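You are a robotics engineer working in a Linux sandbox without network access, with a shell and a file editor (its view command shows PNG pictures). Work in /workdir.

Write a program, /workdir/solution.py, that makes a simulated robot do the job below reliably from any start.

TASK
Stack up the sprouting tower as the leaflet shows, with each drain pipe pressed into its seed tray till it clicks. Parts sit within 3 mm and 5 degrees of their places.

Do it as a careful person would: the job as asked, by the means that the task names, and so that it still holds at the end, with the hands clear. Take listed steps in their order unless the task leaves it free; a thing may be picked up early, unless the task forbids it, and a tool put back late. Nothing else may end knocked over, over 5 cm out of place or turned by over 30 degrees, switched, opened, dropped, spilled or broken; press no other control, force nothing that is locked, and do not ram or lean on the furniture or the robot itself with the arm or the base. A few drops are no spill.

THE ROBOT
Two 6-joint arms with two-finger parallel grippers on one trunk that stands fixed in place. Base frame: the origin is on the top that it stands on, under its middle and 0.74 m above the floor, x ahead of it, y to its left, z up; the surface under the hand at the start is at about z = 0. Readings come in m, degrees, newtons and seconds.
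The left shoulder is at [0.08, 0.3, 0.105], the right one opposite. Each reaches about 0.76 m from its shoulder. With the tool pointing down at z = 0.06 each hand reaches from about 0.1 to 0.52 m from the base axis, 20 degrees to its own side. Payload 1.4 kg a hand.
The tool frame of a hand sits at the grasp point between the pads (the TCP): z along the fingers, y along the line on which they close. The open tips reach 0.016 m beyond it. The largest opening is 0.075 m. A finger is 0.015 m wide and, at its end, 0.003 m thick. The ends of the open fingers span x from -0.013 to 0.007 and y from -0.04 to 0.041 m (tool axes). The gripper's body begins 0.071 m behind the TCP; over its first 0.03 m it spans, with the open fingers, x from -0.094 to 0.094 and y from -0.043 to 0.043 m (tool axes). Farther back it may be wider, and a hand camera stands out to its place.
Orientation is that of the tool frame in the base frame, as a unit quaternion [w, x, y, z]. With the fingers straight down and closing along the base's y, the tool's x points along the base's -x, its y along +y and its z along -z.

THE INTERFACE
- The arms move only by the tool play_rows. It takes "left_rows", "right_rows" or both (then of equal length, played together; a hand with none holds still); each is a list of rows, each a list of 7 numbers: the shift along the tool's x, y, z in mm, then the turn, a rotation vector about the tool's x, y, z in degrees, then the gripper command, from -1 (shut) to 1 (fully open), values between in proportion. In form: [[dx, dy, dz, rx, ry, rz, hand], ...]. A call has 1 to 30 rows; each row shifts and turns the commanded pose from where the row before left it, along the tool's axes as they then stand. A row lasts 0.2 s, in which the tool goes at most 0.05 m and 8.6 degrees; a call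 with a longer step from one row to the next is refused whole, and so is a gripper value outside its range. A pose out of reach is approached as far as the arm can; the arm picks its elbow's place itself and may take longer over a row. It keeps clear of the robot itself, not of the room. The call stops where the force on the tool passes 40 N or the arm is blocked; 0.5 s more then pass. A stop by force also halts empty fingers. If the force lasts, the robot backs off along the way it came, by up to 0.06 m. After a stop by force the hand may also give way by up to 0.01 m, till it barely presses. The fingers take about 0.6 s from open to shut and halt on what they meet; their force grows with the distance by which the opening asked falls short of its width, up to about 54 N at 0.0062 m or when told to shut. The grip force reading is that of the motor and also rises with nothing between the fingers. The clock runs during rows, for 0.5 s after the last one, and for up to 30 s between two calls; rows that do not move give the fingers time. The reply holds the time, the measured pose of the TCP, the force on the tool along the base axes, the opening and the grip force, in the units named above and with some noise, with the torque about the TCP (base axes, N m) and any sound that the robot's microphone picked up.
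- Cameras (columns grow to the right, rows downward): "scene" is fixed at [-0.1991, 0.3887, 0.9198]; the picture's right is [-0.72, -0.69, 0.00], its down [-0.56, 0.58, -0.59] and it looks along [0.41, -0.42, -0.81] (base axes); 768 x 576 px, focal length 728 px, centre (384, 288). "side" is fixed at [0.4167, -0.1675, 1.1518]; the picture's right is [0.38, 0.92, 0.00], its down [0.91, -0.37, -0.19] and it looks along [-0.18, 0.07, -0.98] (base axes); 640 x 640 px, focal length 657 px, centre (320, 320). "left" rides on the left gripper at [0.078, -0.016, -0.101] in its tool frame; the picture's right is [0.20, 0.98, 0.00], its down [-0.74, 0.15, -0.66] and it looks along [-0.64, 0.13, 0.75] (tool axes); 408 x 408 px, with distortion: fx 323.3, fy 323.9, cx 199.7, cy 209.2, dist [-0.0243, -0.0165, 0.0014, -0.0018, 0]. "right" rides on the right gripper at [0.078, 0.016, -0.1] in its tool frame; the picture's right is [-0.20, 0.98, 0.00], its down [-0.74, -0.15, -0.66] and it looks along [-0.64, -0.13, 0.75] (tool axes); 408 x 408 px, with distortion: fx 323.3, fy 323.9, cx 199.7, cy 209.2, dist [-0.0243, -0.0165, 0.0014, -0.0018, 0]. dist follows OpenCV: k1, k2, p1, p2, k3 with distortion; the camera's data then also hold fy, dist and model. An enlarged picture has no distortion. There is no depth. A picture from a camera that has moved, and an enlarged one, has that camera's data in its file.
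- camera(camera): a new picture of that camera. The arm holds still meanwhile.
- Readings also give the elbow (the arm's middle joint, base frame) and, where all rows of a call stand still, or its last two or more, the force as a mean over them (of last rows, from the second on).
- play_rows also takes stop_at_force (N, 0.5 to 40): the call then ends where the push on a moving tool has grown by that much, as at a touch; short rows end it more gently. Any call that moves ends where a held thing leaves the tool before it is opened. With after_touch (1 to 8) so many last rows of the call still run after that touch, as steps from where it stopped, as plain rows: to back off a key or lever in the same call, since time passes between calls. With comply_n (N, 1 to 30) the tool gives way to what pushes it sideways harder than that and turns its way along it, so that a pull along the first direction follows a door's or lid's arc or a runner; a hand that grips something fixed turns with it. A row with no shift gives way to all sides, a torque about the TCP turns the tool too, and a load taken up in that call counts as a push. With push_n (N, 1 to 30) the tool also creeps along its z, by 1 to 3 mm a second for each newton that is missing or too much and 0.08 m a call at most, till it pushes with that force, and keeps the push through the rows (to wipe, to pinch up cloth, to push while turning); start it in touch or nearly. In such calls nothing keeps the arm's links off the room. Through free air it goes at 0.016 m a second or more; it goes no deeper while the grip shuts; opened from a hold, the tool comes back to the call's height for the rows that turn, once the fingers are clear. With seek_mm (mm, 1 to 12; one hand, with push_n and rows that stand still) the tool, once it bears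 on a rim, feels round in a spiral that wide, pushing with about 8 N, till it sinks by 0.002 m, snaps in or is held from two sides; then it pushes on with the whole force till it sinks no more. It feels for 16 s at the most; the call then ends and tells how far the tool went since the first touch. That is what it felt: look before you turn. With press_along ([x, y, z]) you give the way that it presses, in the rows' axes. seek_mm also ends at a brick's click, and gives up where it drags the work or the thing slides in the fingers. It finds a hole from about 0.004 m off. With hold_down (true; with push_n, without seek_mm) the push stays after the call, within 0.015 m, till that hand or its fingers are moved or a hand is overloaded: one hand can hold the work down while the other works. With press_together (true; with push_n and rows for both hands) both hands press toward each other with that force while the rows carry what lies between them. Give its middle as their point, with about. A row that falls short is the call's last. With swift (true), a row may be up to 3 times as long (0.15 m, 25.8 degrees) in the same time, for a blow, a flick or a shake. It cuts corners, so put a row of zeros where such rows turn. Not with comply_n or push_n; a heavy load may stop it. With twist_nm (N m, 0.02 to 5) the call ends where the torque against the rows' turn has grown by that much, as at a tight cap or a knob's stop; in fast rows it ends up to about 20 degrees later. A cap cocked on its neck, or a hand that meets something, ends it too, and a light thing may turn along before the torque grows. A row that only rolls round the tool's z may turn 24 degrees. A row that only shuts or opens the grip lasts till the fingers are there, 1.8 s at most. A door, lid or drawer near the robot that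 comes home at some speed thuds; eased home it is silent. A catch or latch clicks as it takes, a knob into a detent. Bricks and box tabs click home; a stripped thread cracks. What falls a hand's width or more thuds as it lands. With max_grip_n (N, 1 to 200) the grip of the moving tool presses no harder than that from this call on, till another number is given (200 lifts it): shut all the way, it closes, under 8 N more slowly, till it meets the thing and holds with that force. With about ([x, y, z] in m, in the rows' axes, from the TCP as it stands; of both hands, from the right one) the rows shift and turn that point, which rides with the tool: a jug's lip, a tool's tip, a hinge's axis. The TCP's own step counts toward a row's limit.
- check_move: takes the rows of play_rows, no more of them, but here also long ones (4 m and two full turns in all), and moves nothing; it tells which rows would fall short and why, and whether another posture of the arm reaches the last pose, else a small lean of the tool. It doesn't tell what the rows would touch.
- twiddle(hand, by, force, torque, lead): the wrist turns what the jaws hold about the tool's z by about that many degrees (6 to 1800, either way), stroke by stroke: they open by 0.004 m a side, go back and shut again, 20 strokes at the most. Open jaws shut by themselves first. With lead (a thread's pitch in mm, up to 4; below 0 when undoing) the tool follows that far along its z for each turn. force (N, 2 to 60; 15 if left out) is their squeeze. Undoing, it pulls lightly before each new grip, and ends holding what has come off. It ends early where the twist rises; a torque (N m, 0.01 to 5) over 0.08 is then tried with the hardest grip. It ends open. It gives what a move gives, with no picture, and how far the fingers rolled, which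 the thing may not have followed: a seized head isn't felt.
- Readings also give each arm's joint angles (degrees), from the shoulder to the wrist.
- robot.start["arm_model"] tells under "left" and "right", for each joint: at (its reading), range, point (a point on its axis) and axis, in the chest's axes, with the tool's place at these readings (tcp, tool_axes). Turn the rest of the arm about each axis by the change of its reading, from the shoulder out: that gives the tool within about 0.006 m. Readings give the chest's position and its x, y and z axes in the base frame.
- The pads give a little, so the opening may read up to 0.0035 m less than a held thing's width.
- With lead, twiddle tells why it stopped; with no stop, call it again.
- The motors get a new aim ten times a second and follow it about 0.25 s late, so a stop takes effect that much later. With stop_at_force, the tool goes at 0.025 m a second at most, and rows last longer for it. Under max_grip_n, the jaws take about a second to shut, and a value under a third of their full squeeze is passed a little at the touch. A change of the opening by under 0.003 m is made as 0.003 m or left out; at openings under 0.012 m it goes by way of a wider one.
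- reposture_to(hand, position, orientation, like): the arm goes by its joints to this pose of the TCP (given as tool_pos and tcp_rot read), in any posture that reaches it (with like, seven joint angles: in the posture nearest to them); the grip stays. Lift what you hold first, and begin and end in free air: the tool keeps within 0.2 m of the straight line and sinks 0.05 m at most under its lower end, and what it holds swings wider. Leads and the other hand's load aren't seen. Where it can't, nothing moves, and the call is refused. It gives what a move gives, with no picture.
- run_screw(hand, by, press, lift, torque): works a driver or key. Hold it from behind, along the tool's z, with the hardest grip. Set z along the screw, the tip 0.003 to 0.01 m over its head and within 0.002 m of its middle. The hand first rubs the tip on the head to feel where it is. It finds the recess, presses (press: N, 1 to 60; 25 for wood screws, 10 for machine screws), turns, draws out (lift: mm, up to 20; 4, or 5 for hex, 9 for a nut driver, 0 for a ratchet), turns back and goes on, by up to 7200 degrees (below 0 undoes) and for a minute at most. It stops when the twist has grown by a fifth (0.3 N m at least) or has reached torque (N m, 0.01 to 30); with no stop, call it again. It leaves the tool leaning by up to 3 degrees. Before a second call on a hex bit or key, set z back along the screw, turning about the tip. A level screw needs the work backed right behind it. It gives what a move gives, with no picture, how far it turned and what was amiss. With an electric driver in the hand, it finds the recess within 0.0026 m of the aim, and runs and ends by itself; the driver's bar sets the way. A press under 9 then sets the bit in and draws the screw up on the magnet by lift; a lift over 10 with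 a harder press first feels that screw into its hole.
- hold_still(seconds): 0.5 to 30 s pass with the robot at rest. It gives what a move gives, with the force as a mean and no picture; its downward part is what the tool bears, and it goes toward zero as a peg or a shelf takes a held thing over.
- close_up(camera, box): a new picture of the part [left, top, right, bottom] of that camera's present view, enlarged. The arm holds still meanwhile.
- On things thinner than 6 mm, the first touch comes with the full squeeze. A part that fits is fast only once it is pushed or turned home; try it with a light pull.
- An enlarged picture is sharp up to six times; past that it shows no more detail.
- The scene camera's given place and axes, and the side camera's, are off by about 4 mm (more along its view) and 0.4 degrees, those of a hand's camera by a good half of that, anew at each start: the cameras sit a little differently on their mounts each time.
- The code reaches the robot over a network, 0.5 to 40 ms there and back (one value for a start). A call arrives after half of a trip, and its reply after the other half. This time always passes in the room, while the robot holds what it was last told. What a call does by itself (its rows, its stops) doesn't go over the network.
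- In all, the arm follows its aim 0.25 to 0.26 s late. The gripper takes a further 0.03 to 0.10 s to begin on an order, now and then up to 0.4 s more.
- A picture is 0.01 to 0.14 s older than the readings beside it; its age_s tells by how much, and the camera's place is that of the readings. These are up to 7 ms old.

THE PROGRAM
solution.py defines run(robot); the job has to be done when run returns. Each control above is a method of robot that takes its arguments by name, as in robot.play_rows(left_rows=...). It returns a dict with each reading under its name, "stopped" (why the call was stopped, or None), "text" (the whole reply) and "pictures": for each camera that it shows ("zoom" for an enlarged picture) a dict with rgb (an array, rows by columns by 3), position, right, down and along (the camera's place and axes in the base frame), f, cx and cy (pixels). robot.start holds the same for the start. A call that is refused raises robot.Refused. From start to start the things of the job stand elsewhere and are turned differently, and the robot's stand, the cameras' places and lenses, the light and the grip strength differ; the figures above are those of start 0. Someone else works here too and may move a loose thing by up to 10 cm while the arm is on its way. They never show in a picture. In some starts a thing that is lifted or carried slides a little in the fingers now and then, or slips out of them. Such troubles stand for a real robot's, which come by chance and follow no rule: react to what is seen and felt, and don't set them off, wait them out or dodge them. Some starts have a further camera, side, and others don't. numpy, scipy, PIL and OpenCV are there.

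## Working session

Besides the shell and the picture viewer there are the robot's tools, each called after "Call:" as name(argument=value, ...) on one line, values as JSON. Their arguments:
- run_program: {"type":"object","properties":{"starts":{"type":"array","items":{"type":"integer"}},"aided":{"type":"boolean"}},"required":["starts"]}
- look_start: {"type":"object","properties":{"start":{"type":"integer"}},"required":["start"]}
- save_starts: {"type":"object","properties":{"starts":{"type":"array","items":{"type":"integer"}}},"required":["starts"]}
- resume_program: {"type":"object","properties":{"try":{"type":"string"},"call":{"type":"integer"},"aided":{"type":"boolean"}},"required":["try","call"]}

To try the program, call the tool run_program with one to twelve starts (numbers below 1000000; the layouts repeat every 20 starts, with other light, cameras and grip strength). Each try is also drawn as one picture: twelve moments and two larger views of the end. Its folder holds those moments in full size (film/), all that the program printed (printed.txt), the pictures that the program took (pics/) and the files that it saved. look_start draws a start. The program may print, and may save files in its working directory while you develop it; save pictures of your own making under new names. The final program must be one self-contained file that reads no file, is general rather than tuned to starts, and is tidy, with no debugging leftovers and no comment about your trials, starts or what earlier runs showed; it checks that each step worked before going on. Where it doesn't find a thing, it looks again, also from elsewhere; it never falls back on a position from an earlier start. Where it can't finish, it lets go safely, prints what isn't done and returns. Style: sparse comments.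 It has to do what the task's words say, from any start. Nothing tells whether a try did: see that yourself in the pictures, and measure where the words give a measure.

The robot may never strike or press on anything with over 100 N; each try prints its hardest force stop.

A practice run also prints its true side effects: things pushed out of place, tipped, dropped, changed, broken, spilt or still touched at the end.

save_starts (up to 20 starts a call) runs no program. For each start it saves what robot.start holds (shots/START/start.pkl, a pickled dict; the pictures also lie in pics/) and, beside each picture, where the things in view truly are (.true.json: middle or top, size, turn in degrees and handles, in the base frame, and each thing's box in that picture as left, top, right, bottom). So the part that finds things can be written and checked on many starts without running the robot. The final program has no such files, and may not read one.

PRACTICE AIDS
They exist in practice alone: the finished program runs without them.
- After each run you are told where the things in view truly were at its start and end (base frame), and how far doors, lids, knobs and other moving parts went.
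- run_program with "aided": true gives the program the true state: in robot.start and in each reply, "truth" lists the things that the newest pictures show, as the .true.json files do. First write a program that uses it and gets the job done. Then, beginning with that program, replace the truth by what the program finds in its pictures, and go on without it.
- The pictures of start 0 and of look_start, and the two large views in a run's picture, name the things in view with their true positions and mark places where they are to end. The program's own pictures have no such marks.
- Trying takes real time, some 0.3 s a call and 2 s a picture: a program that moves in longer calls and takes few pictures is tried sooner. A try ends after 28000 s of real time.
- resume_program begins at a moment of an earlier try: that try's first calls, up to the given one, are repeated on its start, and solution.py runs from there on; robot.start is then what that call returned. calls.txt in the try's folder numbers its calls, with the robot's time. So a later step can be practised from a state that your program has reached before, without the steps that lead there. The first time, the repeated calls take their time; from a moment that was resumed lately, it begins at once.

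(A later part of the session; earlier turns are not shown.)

```bash
cd /workdir; cat src/e_find.py src/f_plan.py
```

```text
# ---------------------------------------------------------------- finding things

AREA = np.array([[0.06, -0.70], [0.64, 0.46]])
BOARD_HALF, BOARD_TOP = 0.135, 0.008
BOARD_FACE = np.array([(a * BOARD_HALF, b * BOARD_HALF, BOARD_TOP) for a, b in ((-1, -1), (1, -1), (1, 1), (-1, 1))])
LEAFLET_FACE = np.array([(0, -0.21, 0), (0.153, -0.21, 0.265), (0.153, 0.21, 0.265), (0, 0.21, 0)])
LYING_TILT = {PIPE: 98.0, BELL: 90.0}


def wood_mask(view):
    r, g, b = np.moveaxis(view.rgb, 2, 0)
    return (r > g) & (g > b) & (b > 0.25 * r) & (b < 0.75 * r) & (g > 0.6 * r) & (g < 0.9 * r)


def colour_mask(view, colour):
    if colour == "dark":
        return colour_match(view.rgb, "white") * (1 - colour_mask(view, "white"))
    mask = colour_match(view.rgb, colour)
    if colour == "white":
        wood = wood_mask(view)
        blue = view.rgb[..., 2]
        level = np.median(blue[wood]) if wood.mean() > 0.03 else np.percentile(blue, 35)
        mask = mask * ramp(blue, 1.35 * level, 1.6 * level)
    return mask.astype(np.float32)


def open_mask(view, hiders, z=0.02):
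    """Where the picture shows the level z with nothing in the way."""
    w, h = (view.size // 6).astype(int)
    uv = (np.dstack(np.meshgrid(np.arange(w), np.arange(h))).reshape(-1, 2) + 0.5) * view.size / [w, h]
    points = view.on_level(uv, z)
    free = view.ray(uv)[:, 2] < -0.15
    for hider in hiders:
        if free.any():
            free[free] = hider.first_hit(view.eye, points[free]) > 1
    return cv2.resize(free.reshape(h, w).astype(np.float32), tuple(view.size.astype(int)))


def silhouette(view, body):
    mask = np.zeros(view.rgb.shape[:2], np.uint8)
    t = np.linspace(0, 2 * np.pi, 24, endpoint=False)
    shape = body.shape
    for pair in np.stack([shape.a, shape.b], 1)[shape.normal[:, 0] > 0.01]:
        uv = view.project(apply(body.T, np.vstack([np.c_[r * np.cos(t), r * np.sin(t), 0 * t + z] for r, z in pair])))
        cv2.fillConvexPoly(mask, cv2.convexHull(np.clip(uv, -5000, 5000).astype(np.int32)), 1)
    return mask


def colour_share(view, body):
    inside = silhouette(view, body)
    return (colour_mask(view, body.shape.colour) * inside).sum() / max(inside.sum(), 1)


def colour_spots(view, shape, free, known, z=None):
    """Places where the picture has a patch of the shape's colour and size that no known body accounts for."""
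    mask = colour_mask(view, shape.colour)
    for body in known:
        mask[cv2.dilate(silhouette(view, body), np.ones((5, 5))) > 0] = 0
    cell, z = max(shape.radius / 8, 0.002), BOARD_TOP + shape.middle[2] if z is None else z
    x, y = np.meshgrid(*(np.arange(a, b, cell) for a, b in AREA.T))
    points = np.dstack([x, y, 0 * x + z])
    uv = view.project(points)
    seen = (view.sample(uv, free) * view.inside(uv) * (view.depth(points) > 0.03)).astype(np.float32)
    blur = 0.4 * cell * view.f / max(view.eye[2], 0.1)
    cover = view.sample(uv, cv2.GaussianBlur(mask, (0, 0), blur)) * seen
    n = int(2.4 * shape.extent / cell) + 1
    r = np.hypot(*np.mgrid[-n:n + 1, -n:n + 1]) * cell

    def share(region):
        kernel = np.float32(region / region.sum())
        weight = cv2.filter2D(seen, -1, kernel, borderType=cv2.BORDER_CONSTANT)
        return cv2.filter2D(cover, -1, kernel, borderType=cv2.BORDER_CONSTANT) / np.maximum(weight, 0.55)

    gap = 1.25 if shape.radius > 0.03 else 1.7
    score = share(r < 0.95 * shape.radius) - 0.8 * share((r > gap * shape.extent) & (r < (gap + 0.35) * shape.extent))
    size = int(shape.radius / cell) | 1
    peak = (score >= cv2.dilate(score, np.ones((size, size)))) & (score > (0.15 if shape is MESH else 0.3))
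    return list(points[peak][np.argsort(-score[peak])][:8])


def nearest_patch(view, body, least=0.1):
    """Where a small body would be if it were the patch of its colour next to where it is expected."""
    scale = view.f / view.depth(body.middle)
    r = body.shape.radius * scale
    mask = colour_mask(view, body.shape.colour)
    score = cv2.GaussianBlur(mask, (0, 0), 0.6 * r) - cv2.GaussianBlur(mask, (0, 0), 2 * r)
    v, u = np.indices(mask.shape)
    at = view.project(body.middle)
    score *= np.exp(-0.5 * (np.hypot(u - at[0], v - at[1]) / (0.018 * scale)) ** 2)
    _, best, _, uv = cv2.minMaxLoc(score)
    if best > least:
        return view.eye + view.ray(uv) * view.depth(body.middle)


def outline_match(view, body, shifts, free):
    """For each shift, how well the body's outline then runs along the border of its colour."""
    P, _, out, _, outer = body.shape.contours(apply(inv(body.T), view.eye), body.extent / 5)
    P, out = apply(body.T, P[outer]) + shifts[:, None], out[outer] @ body.T[:3, :3].T * min(0.005, body.extent / 4)
    layers = np.dstack([colour_mask(view, body.shape.colour), view.rgb[..., 2]])
    layers = cv2.GaussianBlur(layers, (0, 0), 0.002 * view.f / max(view.depth(body.middle), 0.1))
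    inner, beyond = view.project(P - out), view.project(P + out)
    seen = view.sample(inner, free) * view.inside(inner) * view.inside(beyond) * (view.depth(P) > 0.03)
    (own, light), (there, shade) = (np.moveaxis(view.sample(uv, layers), 2, 0) for uv in (inner, beyond))
    if body.shape.colour == "white":
        there = there * ramp(shade / (light + 1), 0.7, 0.95)
    return np.float32(((own - there) * seen).mean(1))


def resting_axes(shape):
    lying = [rot(UP, a) @ rot([0, 1, 0], LYING_TILT[shape]) @ UP for a in range(0, 360, 15)] if shape in LYING_TILT else []
    return [UP, -UP] + lying if shape is not BASIN else [UP]


def identify(view, shape, point, others=(), depth_doubt=0.004):
    """The pose in which a shape that rests near this point fits the picture best."""
    guesses = [body_at(shape, point, axis, shape.middle[2]) for axis in resting_axes(shape)]
    ray = unit(point - view.eye)
    if shape not in LYING_TILT:
        fits = [fit(g, [view], np.diag([0.013, 0.013, depth_doubt]), 6, others) for g in guesses]
        return max((fit(f, [view], 0.002, 3, others) for f in fits), key=lambda f: f.support * (1 if f.axis[2] > 0 else 0.6))
    mask, free = colour_mask(view, shape.colour), open_mask(view, list(others) + view.hiders, point[2])
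    scale = view.f / view.depth(point)
    shrink = min(1.0, 1500 / scale)
    pad = int(0.04 * scale * shrink)
    signed = cv2.copyMakeBorder(cv2.resize((2 * mask - 1) * free, None, fx=shrink, fy=shrink, interpolation=cv2.INTER_AREA),
                                pad, pad, pad, pad, cv2.BORDER_CONSTANT)
    ranked, reach = [], int(0.008 * scale * shrink)
    for guess in guesses:
        outline = cv2.resize(silhouette(view, guess).astype(np.float32), None, fx=shrink, fy=shrink, interpolation=cv2.INTER_AREA)
        x, y, w, h = cv2.boundingRect((outline > 0).astype(np.uint8))
        if w:
            window = signed[y + pad - reach:y + pad + h + reach, x + pad - reach:x + pad + w + reach]
            _, overlap, _, at = cv2.minMaxLoc(cv2.matchTemplate(window, outline[y:y + h, x:x + w], cv2.TM_CCORR))
            moved = view.on_level(view.project(point) + (np.array(at) - reach) / shrink, point[2])
            ranked.append((overlap, guess.moved(pose(np.eye(3), moved - point))))
    ranked = [guess for _, guess in sorted(ranked, key=lambda r: -r[0])]
    chosen = []
    for guess in ranked:
        if len(chosen) < 5 and all(angle(guess.axis, c.axis) > 25 for c in chosen):
            chosen.append(guess)
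    doubt = 0.0015 * np.eye(3) + depth_doubt * np.outer(ray, ray)
    fits = [fit(guess, [view], doubt, 9, others) for guess in chosen] + [fit(g, [view], 0.005, 3, others) for g in guesses[:2]]
    return max(fits, key=lambda f: f.score * min(1, f.seen / 80))


def greenness(view, body):
    """Above zero for the trays' yellowish green, below zero for the lid's."""
    r, g, _ = view.rgb[(silhouette(view, body) > 0) & (colour_match(view.rgb, "green") > 0.9)].T
    return float(np.clip((np.median(r / g) - 0.6) / 0.1, -1, 1)) if len(g) else 0.0


def share_seen(view, body, others=()):
    points = apply(body.T, body.shape.rings(10))
    free = view.inside(view.project(points)) & (view.depth(points) > 0.03)
    for hider in [*view.hiders, *others]:
        if free.any():
            free[free] = hider.first_hit(view.eye, points[free]) > 1
    return free.mean()


def find_plate(view, corners, colour, free, low, high):
    """Where a flat four-cornered face of that colour stands: its pose on the table, and how well it fits."""
    mask = cv2.GaussianBlur(colour_mask(view, colour), (0, 0), 1.5)
    rest = wood_mask(view).astype(np.float32) if colour == "dark" else 1 - mask
    rim = np.vstack([np.linspace(a, b, 24)[1:-1] for a, b in zip(corners, np.roll(corners, -1, 0))])
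    inward = np.repeat([unit(d) for d in np.roll(corners, -2, 0) - np.roll(corners, -1, 0)], 22, 0)
    best = (low + high) / 2
    for span, step, turns, band in (((high - low) / 2, 0.008, (-10, -5, 0, 5, 10), 0.009), ((0.009, 0.009), 0.0015, range(-4, 5), 0.004)):
        x, y = np.meshgrid(*(c + np.arange(-s, s + 1e-6, step) for c, s in zip(best, span)))
        places, options = np.c_[x.ravel(), y.ravel(), 0 * x.ravel()], []
        for yaw in np.add(turns, best[2] if len(best) > 2 else 0):
            inner, outer = (view.project(places[:, None] + (rim + s * band * inward) @ rot(UP, yaw).T) for s in (1, -1))
            score = view.sample(inner, mask) * view.sample(outer, rest) * view.sample(inner, free) * view.inside(inner) * view.inside(outer)
            k = score.mean(1).argmax()
            options.append((score[k].mean(), *places[k, :2], yaw))
        quality, *best = max(options)
    return pose(rot(UP, best[2]), [best[0], best[1], 0]), quality


def table_end(view, free):
    """How far to the right the picture shows the table's wood."""
    y, x = np.meshgrid(np.arange(-0.45, -0.95, -0.005), np.arange(0.0, 0.62, 0.01), indexing="ij")
    uv = view.project(np.dstack([x, y, 0 * x]))
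    seen, rgb = (view.sample(uv, free) > 0.9) & view.inside(uv), view.sample(uv) + 1
    warmth = 1 - rgb[..., 2] / rgb[..., 0]
    usual = np.median((1 - view.rgb[..., 2] / (view.rgb[..., 0] + 1))[wood_mask(view)])
    wood = (seen & (warmth > max(0.8 * usual, 0.33))).sum(1)
    return y[(wood > 4) & (wood > 0.4 * seen.sum(1)), 0].min(initial=0)


def fingertip(view):
    """The end of the finger that rises from the foot of an enlarged picture, if it stands out clearly."""
    red = cv2.GaussianBlur(view.rgb[..., 0], (0, 0), 1.2)
    h, w = red.shape
    behind = np.percentile(red[:h // 3, w // 4:-w // 4], 3)
    labels = cv2.connectedComponents((red < 0.72 * behind).astype(np.uint8))[1]
    finger = labels == 1 + np.bincount(labels[-h // 8:, w // 4:-w // 4].ravel(), minlength=2)[1:].argmax()
    rows, mm = np.flatnonzero(finger.any(1)), view.f / 138
    if not len(rows) or not h / 4 < rows[0] < 0.7 * h:
        return None
    band = finger[rows[0] + int(mm):rows[0] + int(2 * mm)]
    if 3.7 < band.sum(1).mean() / mm < 4.8:
        return np.array([np.nonzero(band)[1].mean() + 0.5, rows[0]])


# ---------------------------------------------------------------- planning

JOINT_WEIGHT = np.array([1.0, 1.0, 0.8, 0.5, 0.4, 0.3])
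TRAVEL_ROOM = 0.02


@functools.lru_cache(maxsize=None)
def hand_points(side, opening_mm):
    """Balls that cover a hand, in its tool frame. They swell with the distance from the tips, as the doubt does."""
    balls = []
    for z in (16, 13, 9, 4, -2, -10, -18, -26, -34, -46, -60):
        x0, x1, y0, y1 = (np.interp(-z, -FINGER[:, 0], FINGER[:, k]) for k in range(1, 5))
        xs = np.linspace(x0, x1, min(7, 2 + int((x1 - x0) / 6)))
        balls += [(x, s * (opening_mm / 2 + y), z, 0) for x in xs for y in (y0, y1) for s in (1, -1)]
    balls += [(x, y, z, 0) for x in np.linspace(-95, 8, 6) for y in np.linspace(-52, 52, 5) for z in (-66, -95)]
    balls += [(-44, 0, z, 40) for z in (-110, -140, -170, -200)]
    y = -16 if side == "left" else 16
    balls += [(x, y * x / 87, -112, 9) for x in (10, 25, 40, 55, 70)] + [(87, y, -108, 19)]
    balls = np.array(balls, float) * 1e-3
    balls[:, 3] += 0.05 * np.maximum(np.linalg.norm(balls[:, :3] - [0, 0, 0.016], axis=1) - 0.02, 0)
    return balls


def arm_points(side, q, opening, held=None):
    T, joints = forward(side, q)
    balls = hand_points(side, round(opening * 1e3))
    if held is not None:
        rings = apply(held.T, held.shape.rings(24 if held.extent > 0.03 else 8))
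        balls = np.vstack([balls, np.c_[rings, np.zeros(len(rings))]])
    links = np.vstack([np.linspace(joints[2], joints[3], 6), np.linspace(joints[3], joints[4], 3), joints[5]])
    return np.vstack([np.c_[apply(T, balls[:, :3]), balls[:, 3]], np.c_[links, np.full(10, 0.055)]])


class Obstacles:
    def __init__(self, solids):
        self.solids = list(solids)
        self.middles = np.array([s.middle for s in self.solids]).reshape(-1, 3)
        self.extents = np.array([s.extent for s in self.solids])

    def clearance(self, balls, enough):
        near = cdist(self.middles, balls[:, :3]) - self.extents[:, None] - balls[:, 3] < enough
        for k in np.flatnonzero(near.any(1)):
            enough = min(enough, (self.solids[k].distance(balls[near[k], :3]) - balls[near[k], 3]).min())
        return enough

    def hide(self, eye, point):
        """How much of what lies round a point the things hide from an eye; small things count less."""
        points = point + np.array([(0, 0, 0), (1, 0, 0), (0, 1, 0), (-1, 0, 0), (0, -1, 0)]) * 0.008
        hidden = np.zeros(len(points))
        for solid in self.solids:
            if solid.extent > 0.015 and solid.distance(point[None])[0] > 0.005:
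                hidden = np.maximum(hidden, (solid.first_hit(eye, points) < 1) * (1 if solid.extent > 0.03 else 0.29))
        return hidden.mean()


def own_clearance(side, q, balls):
    """How far a hand keeps from its own arm's foot and upper arm."""
    _, joints = forward(side, q)
    links = np.vstack([np.linspace(arm_base(side), joints[0], 3), np.linspace(joints[0], joints[1], 7)])
    return (cdist(links, balls[:-10, :3]) - balls[:-10, 3]).min() - 0.05


def find_path(side, start, goal, opening, held, obstacles, rng):
    """Corners of a path between two postures that keeps clear, or None."""
    def room(q):
        balls = arm_points(side, q, opening, held)
        return min(obstacles.clearance(balls, TRAVEL_ROOM), own_clearance(side, q, balls))

    ends = [(forward(side, q)[0][:3, 3], room(q) - 0.002) for q in (start, goal)]
    if ends[1][1] < 0:
        return None

    def clear(q):
        p = forward(side, q)[0][:3, 3]
        return room(q) >= min([TRAVEL_ROOM] + [r + 0.25 * max(np.linalg.norm(p - e) - 0.01, 0) for e, r in ends])

    def passable(a, b):
        n = int(np.abs((b - a) * JOINT_WEIGHT).max() / 1.5) + 1
        return all(clear(a + (b - a) * k / n) for k in sorted(range(1, n), key=lambda k: -(k & -k)))

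    nodes, known = [start, goal], {}
    for spread, tries in ((0, 1), (0.4, 60), (0.8, 80), (1.3, 200), (2.0, 400)):
        for _ in range(120 if spread else 0):
            q = start + (goal - start) * np.clip(rng.uniform(-0.3, 1.3), 0, 1)
            q = np.clip(q + spread * rng.normal([0, -8, -8, 0, 0, 0], [10, 14, 16, 14, 8, 12]), Q_LOW + 4, Q_HIGH - 4)
            if np.abs(inverse(side, forward(side, q)[0])[0] - q).max() < 0.1 and q[2] > 38 and clear(q):
                nodes.append(q)
        cost = cdist(nodes * JOINT_WEIGHT, nodes * JOINT_WEIGHT) + 8.0
        for _ in range(tries):
            for (a, b), ok in known.items():
                cost[a, b] = cost[b, a] = cost[a, b] if ok else np.inf
            before = dijkstra(cost, indices=1, return_predecessors=True)[1]
            if before[0] < 0:
                break
            route = [0]
            while route[-1] != 1:
                route.append(before[route[-1]])
            for a, b in zip(route, route[1:]):
                if (a, b) not in known:
                    known[a, b] = passable(nodes[a], nodes[b])
                if not known[a, b]:
                    break
            else:
                return [nodes[k] for k in route]


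def within_reach(side, T, margin=4.0):
    """This pose, or the one leaning outward from it by as little as lets the arm get there."""
    across = heading(bearing(T[:3, 3] - arm_base(side)) - 90)
    for lean in range(0, 46, 3):
        leaning = pose(rot(across, lean) @ T[:3, :3], T[:3, 3])
        if inverse(side, leaning)[1] > margin:
            return leaning


def finger_chord(direction, depth):
    """The two ends of the line across a finger's face, that far behind its foremost point in a direction (mm)."""
    edge = np.vstack([FINGER[:, [1, 3, 0]], FINGER[::-1, [2, 3, 0]]]) * [1, 0, 1]
    level = edge @ direction - (FINGER[0, 0] * direction[2] + max(FINGER[0, 1:3] * direction[0])) + depth
    ends = [a + (b - a) * s / (s - t) for a, b, s, t in zip(edge, np.roll(edge, -1, 0), level, np.roll(level, -1)) if (s > 0) != (t > 0)]
    return np.array(ends[:2])


class Hold:
    """A way to take a part: `body` is where it lies in the tool's frame.

    Held so, a part can be put on its seat ("place"), be handed to the other arm ("pass"), or only be moved ("shift").
    """

    def __init__(self, body, width, play, use, cost):
        self.body, self.use, self.cost = body, use, cost
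        self.width, self.opening = width * 1e-3, (width + play) * 1e-3


def slanted(slant):
    """The axes of a part that lies in the fingers' plane, so many degrees from pointing at the wrist."""
    return rot([0, 1, 0], 180 + slant)


def end_hold(shape, slant, tips, level, width, play, cost=0.0, aside=0.0):
    """From one end, with the tips at the height `tips` and the axis through the middle of the pads `level` behind them."""
    R, way = slanted(slant), 1 if abs(slant) < 90 else -1
    origin = finger_chord(-way * R[:, 2], level).mean(0) + [0, aside, 0] - R[:, 2] * (tips + way * level)
    return Hold(Body(shape, pose(R, origin * 1e-3)), width, play, "place" if way > 0 else "pass", cost)


def side_hold(shape, slant, edge, depth, width, play, cost=0.0):
    """From the side, with the tips `depth` past the axis and the fingers reaching up to the height `edge`."""
    R = slanted(slant)
    ends = finger_chord(R[:, 0] * np.sign(R[2, 0]), depth)
    origin = ends[(ends @ R[:, 2]).argmax()] - R[:, 2] * edge
    return Hold(Body(shape, pose(R, origin * 1e-3)), width, play, "pass", cost)


def skew_hold(shape, slant, skew, height, depth, cost):
    """From the side at any height, and askew to the fingers, which turn the part straight as they shut."""
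    R = slanted(slant)
    inward = R[:, 0] * np.sign(R[2, 0])
    R = rot(inward, skew) @ R
    T = pose(R, (finger_chord(inward, depth).mean(0) - R[:, 2] * height) * 1e-3)
    skin = [heading(a) * r + UP * z for r, z in np.linspace(shape.a, shape.b, 10).reshape(-1, 2) for a in range(0, 360, 30)]
    x, y, z = apply(T, skin).T * 1e3
    y = y[(z < FINGER[0, 0] + 1) & (x < FINGER[0, 2] + 1) & (x > np.interp(-z, -FINGER[:, 0], FINGER[:, 1]) - 1)]
    return Hold(Body(shape, translation([0, -(y.min() + y.max()) / 2e3, 0]) @ T), np.ptp(y), 7, "shift", cost)


def shift_holds(shape, heights, depth):
    """Holds across and along a lying part, and shallow ones for when it lies close to something."""
    middle, slants = shape.high * 500, [s * a for a in (45, 60, 75, 90, 105, 120, 135) for s in (1, -1)]
    holds = [skew_hold(shape, a, skew, height, depth, k + abs(skew) / 10)
             for k, height in enumerate(heights) for a in slants for skew in (0, 15, -15, 30, -30)]
    holds += [skew_hold(shape, -90, s * 90 + skew, middle, depth - 0.5, 1 + abs(skew) / 5) for s in (1, -1) for skew in (0, 14, -14)]
    for a, s, skew in itertools.product(range(45, 136, 10), (1, -1), (0, 14, -14)):
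        holds += [skew_hold(shape, s * a, skew + turn, height, 0.65 * depth, 3 + abs(skew) / 5)
                  for turn, height in ((0, 0.5), (0, 2 * middle - 1), (90, middle), (-90, middle))]
    return holds


HOLDS = {
    TRAY: [end_hold(TRAY, a, 29, 16, 3, 19, abs(a - 15) / 25, s * 56.5) for a in (-15, 0, 10, 20, 30, 38, 46) for s in (1, -1)],
    MESH: [end_hold(MESH, a, 7, 7, 34, 14, abs(a - 10) / 15) for a in (-10, 0, 10, 18, 26, 34)],
    LID: [end_hold(LID, a, 16.5, 8, 24, 16, abs(a - 10) / 15) for a in (-10, 0, 10, 18, 26, 34, 42)],
    BELL: [end_hold(BELL, a, 13, 5, 26, 9, abs(a - 12) / 20) for a in (0, 10, 18, 26, 34, 42)]
    + [end_hold(BELL, 180 + a, 10.5, 5, 26, 9) for a in (0, 15, 30)]
    + [side_hold(BELL, a, 11, 8, 26, 9) for a in (-105, -90, -75, 90, 105, 120)] + shift_holds(BELL, (12,), 6),
    PIPE: [end_hold(PIPE, a, tips, 6, 12, 10, abs(a - 11) / 6 + (tips - 11.5) / 2) for a in (5, 11, 17, 24) for tips in (11.5, 13.5, 15)]
    + [end_hold(PIPE, 180 + a, 6, 3, 9.6, 9) for a in (0, 12, 24)]
    + [side_hold(PIPE, a, 10.5, 4.5, 16, 7, abs(a + 92) / 25 if a < 0 else 2) for a in (-115, -102, -92, -82, -70, 110, 122, 133)]
    + shift_holds(PIPE, (11, 20, 5), 3.8),
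}


def way_out(body):
    """The direction in which a resting part is lifted."""
    return body.axis * np.sign(body.axis[2]) if abs(body.axis[2]) > 0.9 else UP


def best_pose(side, held, body, way, lifts, opening, things, supports, step=10, least=3.0, eye=None):
    """The best tool pose for having `held` (in the tool's frame) where `body` is, coming in along `way`.

    The tool must get there, and to the first of the `lifts` before it, with no change of lean and with `least` degrees
    left to each joint. An eye on the tool must see the body on the way. Gives (cost, pose).
    """
    y = np.cross(UP, body.axis) if abs(body.axis[2]) < 0.9 else np.cross(body.axis, [1.0, 0, 0])
    level = pose(np.c_[unit(np.cross(y, body.axis)), unit(y), body.axis], body.origin)
    cheapest, back = (np.inf, None), inv(held.T)
    for spin in range(0, 360, step):
        T = level @ pose(rot(UP, spin), 0) @ back
        q, margin = inverse(side, T)
        if margin > least:
            margin = min(margin, inverse(side, shifted(T, way * lifts[0]))[1])
        cost = 12 / max(margin, 1) + max(6 - margin, 0) + (q[4] / 45) ** 2 + (q[5] / 120) ** 2
        if margin < least or abs(q[4]) > 75 or cost >= cheapest[0]:
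            continue
        balls = arm_points(side, q, opening)
        if supports.clearance(balls, 0.002) < 0.0012 or own_clearance(side, q, balls) < 0.005:
            continue
        room = 0.008
        for lift in (0, *lifts):
            room = things.clearance(balls + [*way * lift, 0], room)
        if room > 0.0005 and (eye is None or things.hide(apply(T, eye) + way * 0.02, body.middle) < 0.3):
            cost += 3 * (1 - room / 0.008) ** 2 + (0 if eye is None else 8 * things.hide(apply(T, eye), body.middle))
            cheapest = min(cheapest, (cost, T), key=lambda b: b[0])
    return cheapest
```

```bash
cd /workdir; cat src/g_room.py; sed -n 1,280p src/h_job.py
```

```text
# ---------------------------------------------------------------- the map of the room

COUNT = {BASIN: 1, TRAY: 3, PIPE: 3, MESH: 3, BELL: 3, LID: 1}
TABLE = box((-1, 2), (-2, 2), (-0.2, 0))
CLUTTER = box((0.1, 0.7), (-0.8, 0.8), (0, 0.06))
MAST = [bar([0, 0, 0], [0, 0, 0.06], 0.048), bar([-0.01, 0, 0.1], [-0.15, 0, 0.8], 0.033)]
BOARD = box((-BOARD_HALF, BOARD_HALF), (-BOARD_HALF, BOARD_HALF), (0, BOARD_TOP))
SOCKET = Shape("socket", "dark", [(5.4, 0), (9.4, 0), (9.4, 9, 0.5), (6.4, 9, 0.4), (5.4, 8, 0.5)])
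SOCKET_PLACES = [(-0.045, y, BOARD_TOP) for y in (-0.028, -0.072, -0.116)]
STAND = Convex(np.vstack([LEAFLET_FACE, LEAFLET_FACE[[0, 3]] + [0.2, 0, 0]]))
BEHIND_STAND = box((0.22, 0.5), (-1.2, 1.2), (0, 1))
TABLE_END = -0.63  # the table reaches at least this far to the right, and a wall may stand where it ends
BESIDE_BOARD = box((-0.5, 0.5), (0.33, 0.9), (0, 0.1))


def carrying(a, b):
    """The least motion that takes the body a to where b is."""
    R = turn_onto(a.axis, b.axis)
    return pose(R, b.origin - R @ a.origin)


class Room:
    """Where things are, as the first camera that saw them has it."""

    def __init__(self):
        self.loose, self.tower, self.sockets = [], [], []
        self.plates, self.table_end = {}, TABLE_END
        self.supports, self.fixtures, self.screens = [TABLE], [], []

    def find_furniture(self, view, offset):
        free = open_mask(view, view.hiders)
        for name, face, colour, low, high in (("leaflet", LEAFLET_FACE, "white", (0.35, -0.35), (0.68, 0.1)),
                                              ("tray board", BOARD_FACE, "dark", (0.2, -0.08), (0.5, 0.3)),
                                              ("mesh board", BOARD_FACE, "dark", (0.2, -0.58), (0.5, -0.2))):
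            if self.plates.get(name, (None, 0))[1] < 0.3:
                T, quality = find_plate(view, face, colour, free, np.array(low), np.array(high))
                if quality > self.plates.get(name, (None, 0.2 if colour == "white" else 0.1))[1]:
                    self.plates[name] = (shifted(T, -offset * [1, 1, 0]), quality)
        places = {name: T for name, (T, _) in self.plates.items()}
        self.supports = [TABLE] + [BOARD.moved(T) for name, T in places.items() if name != "leaflet"]
        self.table_end = min(self.table_end, table_end(view, free))
        self.fixtures, self.screens = MAST + [box((-1, 1), (-2, self.table_end), (0, 1))], list(MAST)
        if "leaflet" in places:
            self.screens.append(STAND.moved(places["leaflet"], 0.006))
            self.fixtures += [STAND.moved(places["leaflet"], 0.003), BEHIND_STAND.moved(places["leaflet"])]
        if "tray board" in places:
            self.sockets = [body_at(SOCKET, apply(places["tray board"], p)) for p in SOCKET_PLACES]
            self.fixtures.append(BESIDE_BOARD.moved(places["tray board"]))

    def parts(self, shape):
        return [b for b in self.loose if b.shape is shape]

    def missing(self):
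        return [shape for shape, n in COUNT.items() if sum(b.shape is shape for b in self.loose + self.tower) < n]

    def base(self):
        if not self.tower:
            raise Setback("the basin is nowhere to be seen")
        return [b for b in self.tower if b.shape in (BASIN, TRAY)][-1]

    def tiers(self, base):
        """The trays and the basin from the top down, given where the topmost of them is seen."""
        return [b.moved(carrying(self.base(), base)) for b in self.tower[::-1] if b.shape in (BASIN, TRAY)]

    def contents(self, base):
        """What lies in the topmost tray, given where that is seen."""
        return [b.moved(carrying(self.base(), base)) for b in self.tower[self.tower.index(self.base()) + 1:]]

    def outline(self, base):
        """The tower's trays as one solid, and its basin, given where the topmost of them is seen."""
        *trays, basin = self.tiers(base)
        return [Body(STACKS[len(trays) - 1], base.T), basin] if trays else [basin]

    def grounded(self, body, eye):
        """The body, slid along the line of sight till it rests on the table or a board."""
        ray = (body.middle - eye) / (eye[2] - body.middle[2])
        rings, supports = apply(body.T, body.shape.rings()), Obstacles([TABLE] if body.shape is BASIN else self.supports)
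        for drop in np.arange(-0.02, 0.02, 0.0005):
            if supports.clearance(np.c_[rings + ray * drop, np.zeros(len(rings))], 0.001) < 0.0003:
                return body.moved(translation(ray * drop))
        return body

    def recognise(self, eye, view, group, spot, others):
        """Take a closer look at a patch of colour; gives the part that it is, if any."""
        close = eye.look(hull(body_at(group[0], spot, UP, group[0].middle[2]), 0.014), view.hiders)
        options = []
        for shape in group:
            point = close.on_level(close.project(spot), 0.005 + eye.offset[2] + shape.middle[2])
            body = identify(close, shape, point, others, 0.006)
            if body.score > 0.5 and body.seen > 60:
                colour = {TRAY: 0.25, LID: -0.25}.get(shape, 0) * greenness(close, body)
                options.append((body.score + colour, body))
        if options:
            rank, body = max(options, key=lambda o: o[0])
            if rank > 0.55 and share_seen(close, body) > 0.4:
                return body

    def view(self, eye, hiders):
        return eye.look(None, hiders + [s.moved(translation(eye.offset)) for s in self.screens])

    def in_view(self, eye, view, parts, share):
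        """Those of the parts that this view shows: each with its body there and what stands round it."""
        placed = {b: b.moved(translation(eye.offset)) for b in self.loose + self.tower}
        for part in parts:
            others = [body for b, body in placed.items() if b is not part and not b.shape.small]
            if share_seen(view, placed[part], others) > share:
                yield part, placed[part], others

    def rough_offset(self, eye, view, near):
        """The shift of the map that best lays the things round a point on their colours."""
        shifts = np.dstack([*np.meshgrid(*[np.linspace(-0.05, 0.05, 41)] * 2), np.zeros((41, 41))]).reshape(-1, 3)
        score = -67 * ((shifts - eye.offset)[:, :2] ** 2).sum(1) - 44 * (shifts ** 2).sum(1)
        free = open_mask(view, view.hiders)
        for body in self.loose + (self.outline(self.base()) if self.tower else []):
            if view.depth(body.middle) > 0.05 and view.inside(view.project(body.middle), -100):
                match = cv2.dilate(np.maximum(outline_match(view, body, shifts, free), 0).reshape(41, 41), np.ones((3, 3)))
                score += cv2.GaussianBlur(match, (0, 0), 1.5).ravel() / (1 + (np.linalg.norm(body.middle - near) / 0.1) ** 2)
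        return shifts[score.argmax()]

    def register(self, eye, view, near=None):
        """Learn a camera's offset from the parts that it sees; with `near`, from those round that point."""
        offsets = []
        if near is not None:
            eye.offset = self.rough_offset(eye, view, near)
        parts = [b for b in self.loose + self.tower[:len(self.tower) == 1] if near is not None or not b.shape.small]
        parts.sort(key=lambda b: 0 if near is None else np.linalg.norm(b.middle - near))
        for part, body, others in self.in_view(eye, view, parts, 0.55):
            if part.shape.small:
                middle = nearest_patch(view, body, 0.25)
            else:
                seen = fit(body, [view], np.diag([0.012, 0.012, 0.004]), 4, others)
                middle = seen.middle if seen.score > 0.5 else None
            if middle is not None:
                offsets.append((middle - part.middle) * [1, 1, 0])
            if len(offsets) == 5:
                break
        if offsets:
            offsets = np.array(offsets)
            votes = np.exp(-0.5 * (cdist(offsets, offsets) / 0.008) ** 2)
            best = np.argmax(votes.sum(1) - 20 * np.linalg.norm(offsets - eye.offset, axis=1))
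            eye.offset = np.clip(votes[best] @ offsets / votes[best].sum(), -0.045, 0.045)

    def forget_moved(self, eye, view):
        for part, body, others in list(self.in_view(eye, view, self.loose + self.tower[:len(self.tower) == 1], 0.65)):
            if part.shape.small:
                there = colour_share(view, body) > 0.35
            else:
                seen = fit(body, [view], 0.004, 3, others)
                there = seen.score > 0.4 and np.linalg.norm(seen.middle - body.middle) < 0.012
            if not there:
                (self.loose if part in self.loose else self.tower).remove(part)

    def search(self, eye, view, wanted, slack=0.0):
        """Add the wanted kinds of part that this view shows and the map lacks. The view may be off by `slack`."""
        shift = translation(eye.offset)
        for group in ((TRAY, LID), (MESH, BASIN), (BELL,), (PIPE,)):
            if not set(group) & set(wanted) & set(self.missing()):
                continue
            known = [b.moved(shift) for b in self.loose + self.tower]
            free = open_mask(view, view.hiders, -0.004 if group[0].colour == "white" else 0.02)
            for spot in colour_spots(view, group[0], free, known):
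                guess = body_at(group[0], spot, UP, group[0].middle[2])
                if set(group) & set(self.missing()) and not any(b.shape in group and self.overlap(guess, b, slack) for b in known):
                    body = self.recognise(eye, view, group, spot, [b for b in known if not b.shape.small])
                    if body is not None and body.shape in self.missing() and not any(self.overlap(body, b, slack) for b in known):
                        known.append(body)
                        self.enter(self.grounded(body.moved(inv(shift)), view.eye - eye.offset))

    def enter(self, body):
        if body.shape is BASIN:
            self.tower = [body_at(BASIN, body.origin * [1, 1, 0])]
        else:
            self.loose.append(body)

    @staticmethod
    def overlap(a, b, slack=0.0):
        near = 0.011 + slack * (a.shape is b.shape) if a.shape.small or b.shape.small else 0.06
        return np.linalg.norm(a.middle - b.middle) < near


# ---------------------------------------------------------------- the job

STEPS = [TRAY, PIPE, MESH, BELL] * 3 + [LID]
FOOT, FLOOR, BOSS, PLUG = 0.008, 0.012, 0.0165, 0.007
WATCHING_ROOM = 0.31
OVER_THE_FINGERS = np.array([-0.48, 0, 0.88])  # where a hand's camera sees best
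RIM_GLARE = 0.0007
HALF_HIDDEN = 0.48  # a fair score for a part that is on its way into its seat
DETOUR = 20.0  # the cost of putting a part down on its way
LEFT_HANDICAP = {TRAY: DETOUR, LID: DETOUR}  # at the tower the left arm is stretched far, and the right one watches badly
STIFFNESS = np.array([80.0, 80.0, 80.0, 10.0, 10.0, 10.0])


def seat_of(shape, base):
    """The height of a part's seat over the origin of the basin or tray that takes it, how far above the seat it
    first meets an edge, and how far above the seat the fingers let it go."""
    if shape in (TRAY, LID):
        return base.shape.high - FOOT, FOOT, 0.0015
    return {PIPE: (BOSS - PLUG, PLUG, 0.0015), MESH: (FLOOR, TRAY.high - FLOOR, 0.003), BELL: (FLOOR, 0.021, 0.0095)}[shape]


def seated(shape, base):
    return body_at(shape, base.at(seat_of(shape, base)[0]), base.axis)


def offset_in(base, body):
    """A body's distance from another's axis, its height along it, and the angle between their axes."""
    p = apply(inv(base.T), body.origin)
    return math.hypot(p[0], p[1]), p[2], angle(base.axis, body.axis)


def glare(base, eye):
    """How much farther off a tray in the tower is than its glossy rim makes it look."""
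    ray = base.middle - eye
    return unit(ray - base.axis * (ray @ base.axis)) * RIM_GLARE * (base.shape is TRAY)


def squared(held, hold):
    """A part's pose in the tool's frame, once the flat of the fingers has set it straight."""
    middle = [held.middle[0], hold.body.middle[1], held.middle[2]]
    axis = held.axis * ([0, 1, 0] if abs(hold.body.axis[1]) > 0.9 else [1, 0, 1])
    return body_at(held.shape, middle, axis, held.shape.middle[2])


def rest_posture(side, outward, radius, height, lean):
    yaw = outward if side == "left" else -outward
    return inverse(side, pose(tool_axes(yaw, lean), arm_base(side) + heading(yaw) * radius + UP * height))[0]


class Job:
    def __init__(self, robot):
        self.room, self.link = Room(), Link(robot)
        self.left, self.right = self.arms = [Arm(self.link, "left"), Arm(self.link, "right")]
        self.cameras = [Camera(self.link, name) for name in ("scene", "side") if name in robot.start["pictures"]]
        self.rests = {arm: [rest_posture(arm.side, 35, 0.17, 0.19, 12)] for arm in self.arms}
        self.tried, self.unaccounted, self.rng = [], False, np.random.default_rng(0)

    def other(self, arm):
        return self.left if arm is self.right else self.right

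    @staticmethod
    def solids(arm, margin=0.0):
        return arm_solids(arm.side, arm.q, arm.opening, margin) + ([arm.held.moved(arm.T)] if arm.held else [])

    def surroundings(self, arm, leave_out=()):
        """The things that an arm must keep clear of, and the faces that they stand on."""
        room, shift = self.room, translation(arm.offset)
        things = [s.moved(shift) for s in room.fixtures + room.sockets + room.loose + room.tower if s not in leave_out]
        return things, [s.moved(shift) for s in room.supports]

    def obstacles(self, arm):
        """All that is in an arm's way. Loose things may have been moved, so it keeps above their height everywhere."""
        things, supports = self.surroundings(arm)
        return Obstacles(things + supports + self.solids(self.other(arm), 0.005) + [CLUTTER])

    def try_travel(self, arm, goal):
        corners = find_path(arm.side, arm.q, goal, arm.opening, arm.held, self.obstacles(arm), self.rng)
        if corners is not None:
            arm.sweep(corners)
        return corners is not None

    def travel(self, arm, goal):
        if not self.try_travel(arm, goal):
            raise Setback(f"no free path for the {arm.side} arm")

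    def visit(self, arm, goal):
        """Take an empty hand to a posture that it can do without, if there is ample room."""
        return self.obstacles(arm).clearance(arm_points(arm.side, goal, OPEN), 0.03) >= 0.03 and self.try_travel(arm, goal)

    def hover(self, arm, T, way, least, most):
        """Travel to a pose from which the tool can go straight in to T; an empty hand keeps that place well in view."""
        obstacles, things, options = self.obstacles(arm), Obstacles(self.surroundings(arm)[0]), []
        backward = -T[:3, 2] / max(-T[:3, 2] @ way, 0.7) - way
        for lift, share in itertools.product(np.linspace(least, most, 5), (0,) if arm.held else (0, 0.5, 1)):
            above = within_reach(arm.side, shifted(T, (way + backward * share) * lift))
            if above is not None:
                q = inverse(arm.side, above)[0]
                room = obstacles.clearance(arm_points(arm.side, q, arm.opening, arm.held), 1.5 * TRAVEL_ROOM)
                cost = 0.15 * lift - room - min(room, 0.015)
                if not arm.held:
                    cost += 0.3 * max(np.linalg.norm(apply(inv(above), T[:3, 3])[:2] - [0.005, 0]) - 0.015, 0)
                    cost += 0.03 * things.hide(apply(above, arm.mount[:3, 3]), apply(T, [0, 0, 0.012]))
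                options.append((cost, q))
        if not options:
            raise Setback("the way in is out of reach")
        self.travel(arm, min(options, key=lambda o: o[0])[1])

    def withdraw(self, arm, shift):
        arm.exit = None
        path = [within_reach(arm.side, T, 1.0) for T in line(arm.T, shifted(arm.T, shift), 0.008)]
        path = [inverse(arm.side, T)[0] for T in path if T is not None]
        if path:
            arm.follow(path)

    def try_park(self, arm):
        return any(np.abs(arm.q - q).max() < 5 or self.try_travel(arm, q) for q in self.rests[arm])

    def park(self, arm):
        if not (self.try_park(arm) or self.try_park(self.other(arm)) and self.try_park(arm)):
            raise Setback(f"the {arm.side} arm can't get out of the way")

    # ---- looking

    def calibrate(self, arm):
        """Find where the hand's camera truly sits, from where it sees the fingertips."""
        rays = {}
        for outward in (12, 55, 75, 0, -68, -80, 35, 100):
            if not self.visit(arm, rest_posture(arm.side, outward, 0.19, 0.17, 5)):
                continue
            for s in {1, -1} - set(rays):
                tip = np.array([0.007, s * (arm.opening / 2 + 0.0016), 0.0155])
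                view = arm.look(apply(arm.T, [tip]))
                uv = fingertip(view)
                if uv is not None:
                    ray = unit(view.ray(uv)) @ arm.T[:3, :3]
                    rays[s] = (np.eye(3) - np.outer(ray, ray), tip)
            if len(rays) == 2:
                eye = np.linalg.solve(sum(P for P, _ in rays.values()), sum(P @ tip for P, tip in rays.values()))
                if max(np.linalg.norm(P @ (eye - tip)) for P, tip in rays.values()) < 0.0004:
                    arm.mount, arm.blind = pose(arm.mount[:3, :3], eye), 0.0004
                    return
                rays = {}

    def arms_in(self, camera):
        shift = translation(camera.offset - (self.left.offset + self.right.offset) / 2)
        return [s.moved(shift) for arm in self.arms for s in self.solids(arm)]

    def glance(self):
        """Bring the map up to date with the fixed cameras."""
        wanted = [BASIN] if any(arm.held for arm in self.arms) else COUNT
        for camera in self.cameras:
            view = self.room.view(camera, self.arms_in(camera))
            if camera is not self.cameras[0]:
                self.room.register(camera, view)
            self.room.forget_moved(camera, view)
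            self.room.search(camera, view, wanted)

    def survey(self, wanted, enough, rounds=3):
        """Look for the wanted kinds of part from one place after another, till there is enough."""
        self.glance()
        if enough():
            return
        for arm in self.arms:
            self.park(arm)
        self.glance()
        looks = [(self.left, -35), (self.right, -40), (self.right, 15), (self.left, -65), (self.left, -8), (self.right, 50),
                 (self.right, -12), (self.right, -70)]
        for radius, lean in ((0.17, 3), (0.33, 10), (0.1, -10))[:rounds]:
            for arm, outward in looks:
                if not enough() and not arm.held:
                    self.park(self.other(arm))
                    arm.set_opening(OPEN)
                    if self.visit(arm, rest_posture(arm.side, outward, radius, 0.17 if lean > 0 else 0.13, lean)):
                        view = self.room.view(arm, self.solids(self.other(arm)))
                        self.room.register(arm, view)
                        self.room.search(arm, view, wanted, 0.022)

    def vantage(self, point):
        """Take a hand to where its camera looks down on a point with nothing in the way; gives that arm."""
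        options = []
        for arm in self.arms:
            self.park(arm)
            target, things = point + arm.offset, Obstacles(self.surroundings(arm)[0])
            for yaw, radius, height, lean in self.rng.uniform([-25, 0.1, 0.09, -15], [25, 0.45, 0.3, 35], (3000, 4)):
                yaw += bearing(target - arm_base(arm.side))
                T = pose(tool_axes(yaw, lean), arm_base(arm.side) + heading(yaw) * radius + UP * height)
                (q, margin), eye = inverse(arm.side, T), apply(T, arm.mount[:3, 3])
                aside = angle(target - eye, T[:3, :3] @ OVER_THE_FINGERS)
                if margin > 4 and aside < 9:
                    cost = (aside / 7) ** 2 + (angle(eye - target, UP) / 20) ** 2 + (np.linalg.norm(eye - target) / 0.07 - 3.7) ** 2
                    options.append((cost + 8 * things.hide(eye, target) + self.rng.uniform(0, 1.5), arm, q))
        for _, arm, q in sorted(options, key=lambda o: o[0])[:30]:
            arm.set_opening(OPEN)
            if self.visit(arm, q):
                return arm
        raise Setback("no place from which to look")

    def examine(self, part):
        """Make a part out afresh, from near by."""
        arm = self.vantage(part.middle)
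        view = self.room.view(arm, self.solids(self.other(arm)))
        self.room.register(arm, view, part.middle)
        self.room.loose.remove(part)
        self.room.search(arm, view, [part.shape], 0.022)

    def search_tower(self, due):
        """Look for missing parts in the tower and on it; True if the part that is due has fallen into its seat."""
        room, known = self.room, list(self.room.tower)
        self.glance()
        room.tower = room.tower or known  # a fallen tray may hide the basin
        if not room.missing():
            return False
        arm = self.vantage(self.base().at(0.7 * self.base().shape.high))
        base = self.base().moved(translation(arm.offset if arm.tower_offset is None else arm.tower_offset))
        view = arm.look(hull(base, 0.035))
        outline = room.outline(base)
        base = base.moved(slide(view, outline))
        seen = refind(base, view, self.tower_at, outline[0].shape)
        base = seen if seen.score > 0.45 else base
        may_sit = due in (MESH, BELL) or due is PIPE and self.link.clicked
        if may_sit and due in room.missing() and colour_share(view, seated(due, base)) > 0.3:
            with contextlib.suppress(Setback):
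                self.inspect(arm, due, base, [])
                return True
        for shape in room.missing():
            level = base.at(FLOOR + 0.01) if shape.small else seated(shape, base).middle
            hiders = [] if shape in (TRAY, LID) else [base] + room.contents(base)
            alike = [b for b in room.contents(base) if b.shape.colour == shape.colour]
            for spot in colour_spots(view, shape, open_mask(view, view.hiders + hiders[:1], level[2]), alike, level[2]):
                if np.linalg.norm(spot - level) < TRAY.radius:
                    close = arm.look(hull(body_at(shape, spot, UP, shape.middle[2]), 0.014))
                    found = identify(close, shape, spot, hiders, 0.008)
                    if found.score > 0.55 and found.seen > 60 and colour_share(close, found) > (0.8 if shape in (TRAY, LID) else 0.3):
                        room.loose.append(found.moved(carrying(base, self.base())))
                        break
        return False

    def prepare(self):
        scene = self.cameras[0]
        self.room.find_furniture(scene.look(None, self.arms_in(scene)), scene.offset)
        area = np.array([(x, y, 0.02) for x in np.linspace(0.18, 0.52, 8) for y in np.linspace(-0.55, 0.33, 20)])
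        for arm in self.arms:
            arm.sync()
            self.calibrate(arm)
            things, options = Obstacles(self.surroundings(arm)[0]), []
            for outward, (radius, lean, cost) in itertools.product((70, 90), ((0.22, 20, 0), (0.17, 12, 3), (0.38, 25, 6))):
                q = rest_posture(arm.side, outward, radius, 0.19, lean)
                hidden = np.min([s.first_hit(scene.T[:3, 3], area) for s in arm_solids(arm.side, q, OPEN)], 0) < 1
                options.append((cost + outward / 20 + hidden.sum() - 3000 * things.clearance(arm_points(arm.side, q, OPEN), 0.05), q))
            self.rests[arm][:-1] = [q for _, q in sorted(options, key=lambda o: o[0])[:2]]
            self.park(arm)
        for camera in self.cameras:
            self.room.find_furniture(camera.look(None, self.arms_in(camera)), camera.offset)
        self.survey(COUNT, lambda: all(shape.small for shape in self.room.missing()), 1)
        return True

    # ---- choosing

    def base(self):
        return self.room.base()

    def tower_at(self, base):
        """The top of the tower but for its topmost basin or tray, given where that one is seen."""
        return self.room.contents(base) + self.room.tiers(base)[1:2]

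    def placing(self, arm, held, opening, least=3.0):
        """The cost and the tool pose of putting a held part on its seat."""
        base = self.base().moved(translation(arm.offset))
        height, entry, release = seat_of(held.shape, base)
        if held.shape in (TRAY, LID) and np.linalg.norm((base.origin - arm_base(self.other(arm).side))[:2]) < WATCHING_ROOM:
            return np.inf, None
        things, supports = self.surroundings(arm, [b for b in self.room.tower if b.shape not in (BASIN, TRAY)])
        seat = body_at(held.shape, base.at(height + release - 0.001), base.axis)
        lifts = (entry - release + 0.006, entry + 0.025)
        cost, T = best_pose(arm.side, held, seat, base.axis, lifts, opening, Obstacles(things), Obstacles(supports), least=least)
        if T is not None and held.shape is PIPE:
            lever = jacobian(arm.side, inverse(arm.side, T)[0], seat.origin)[2, 3:5] * 180 / math.pi
            cost += (np.linalg.norm(lever) / 0.025) ** 2
```

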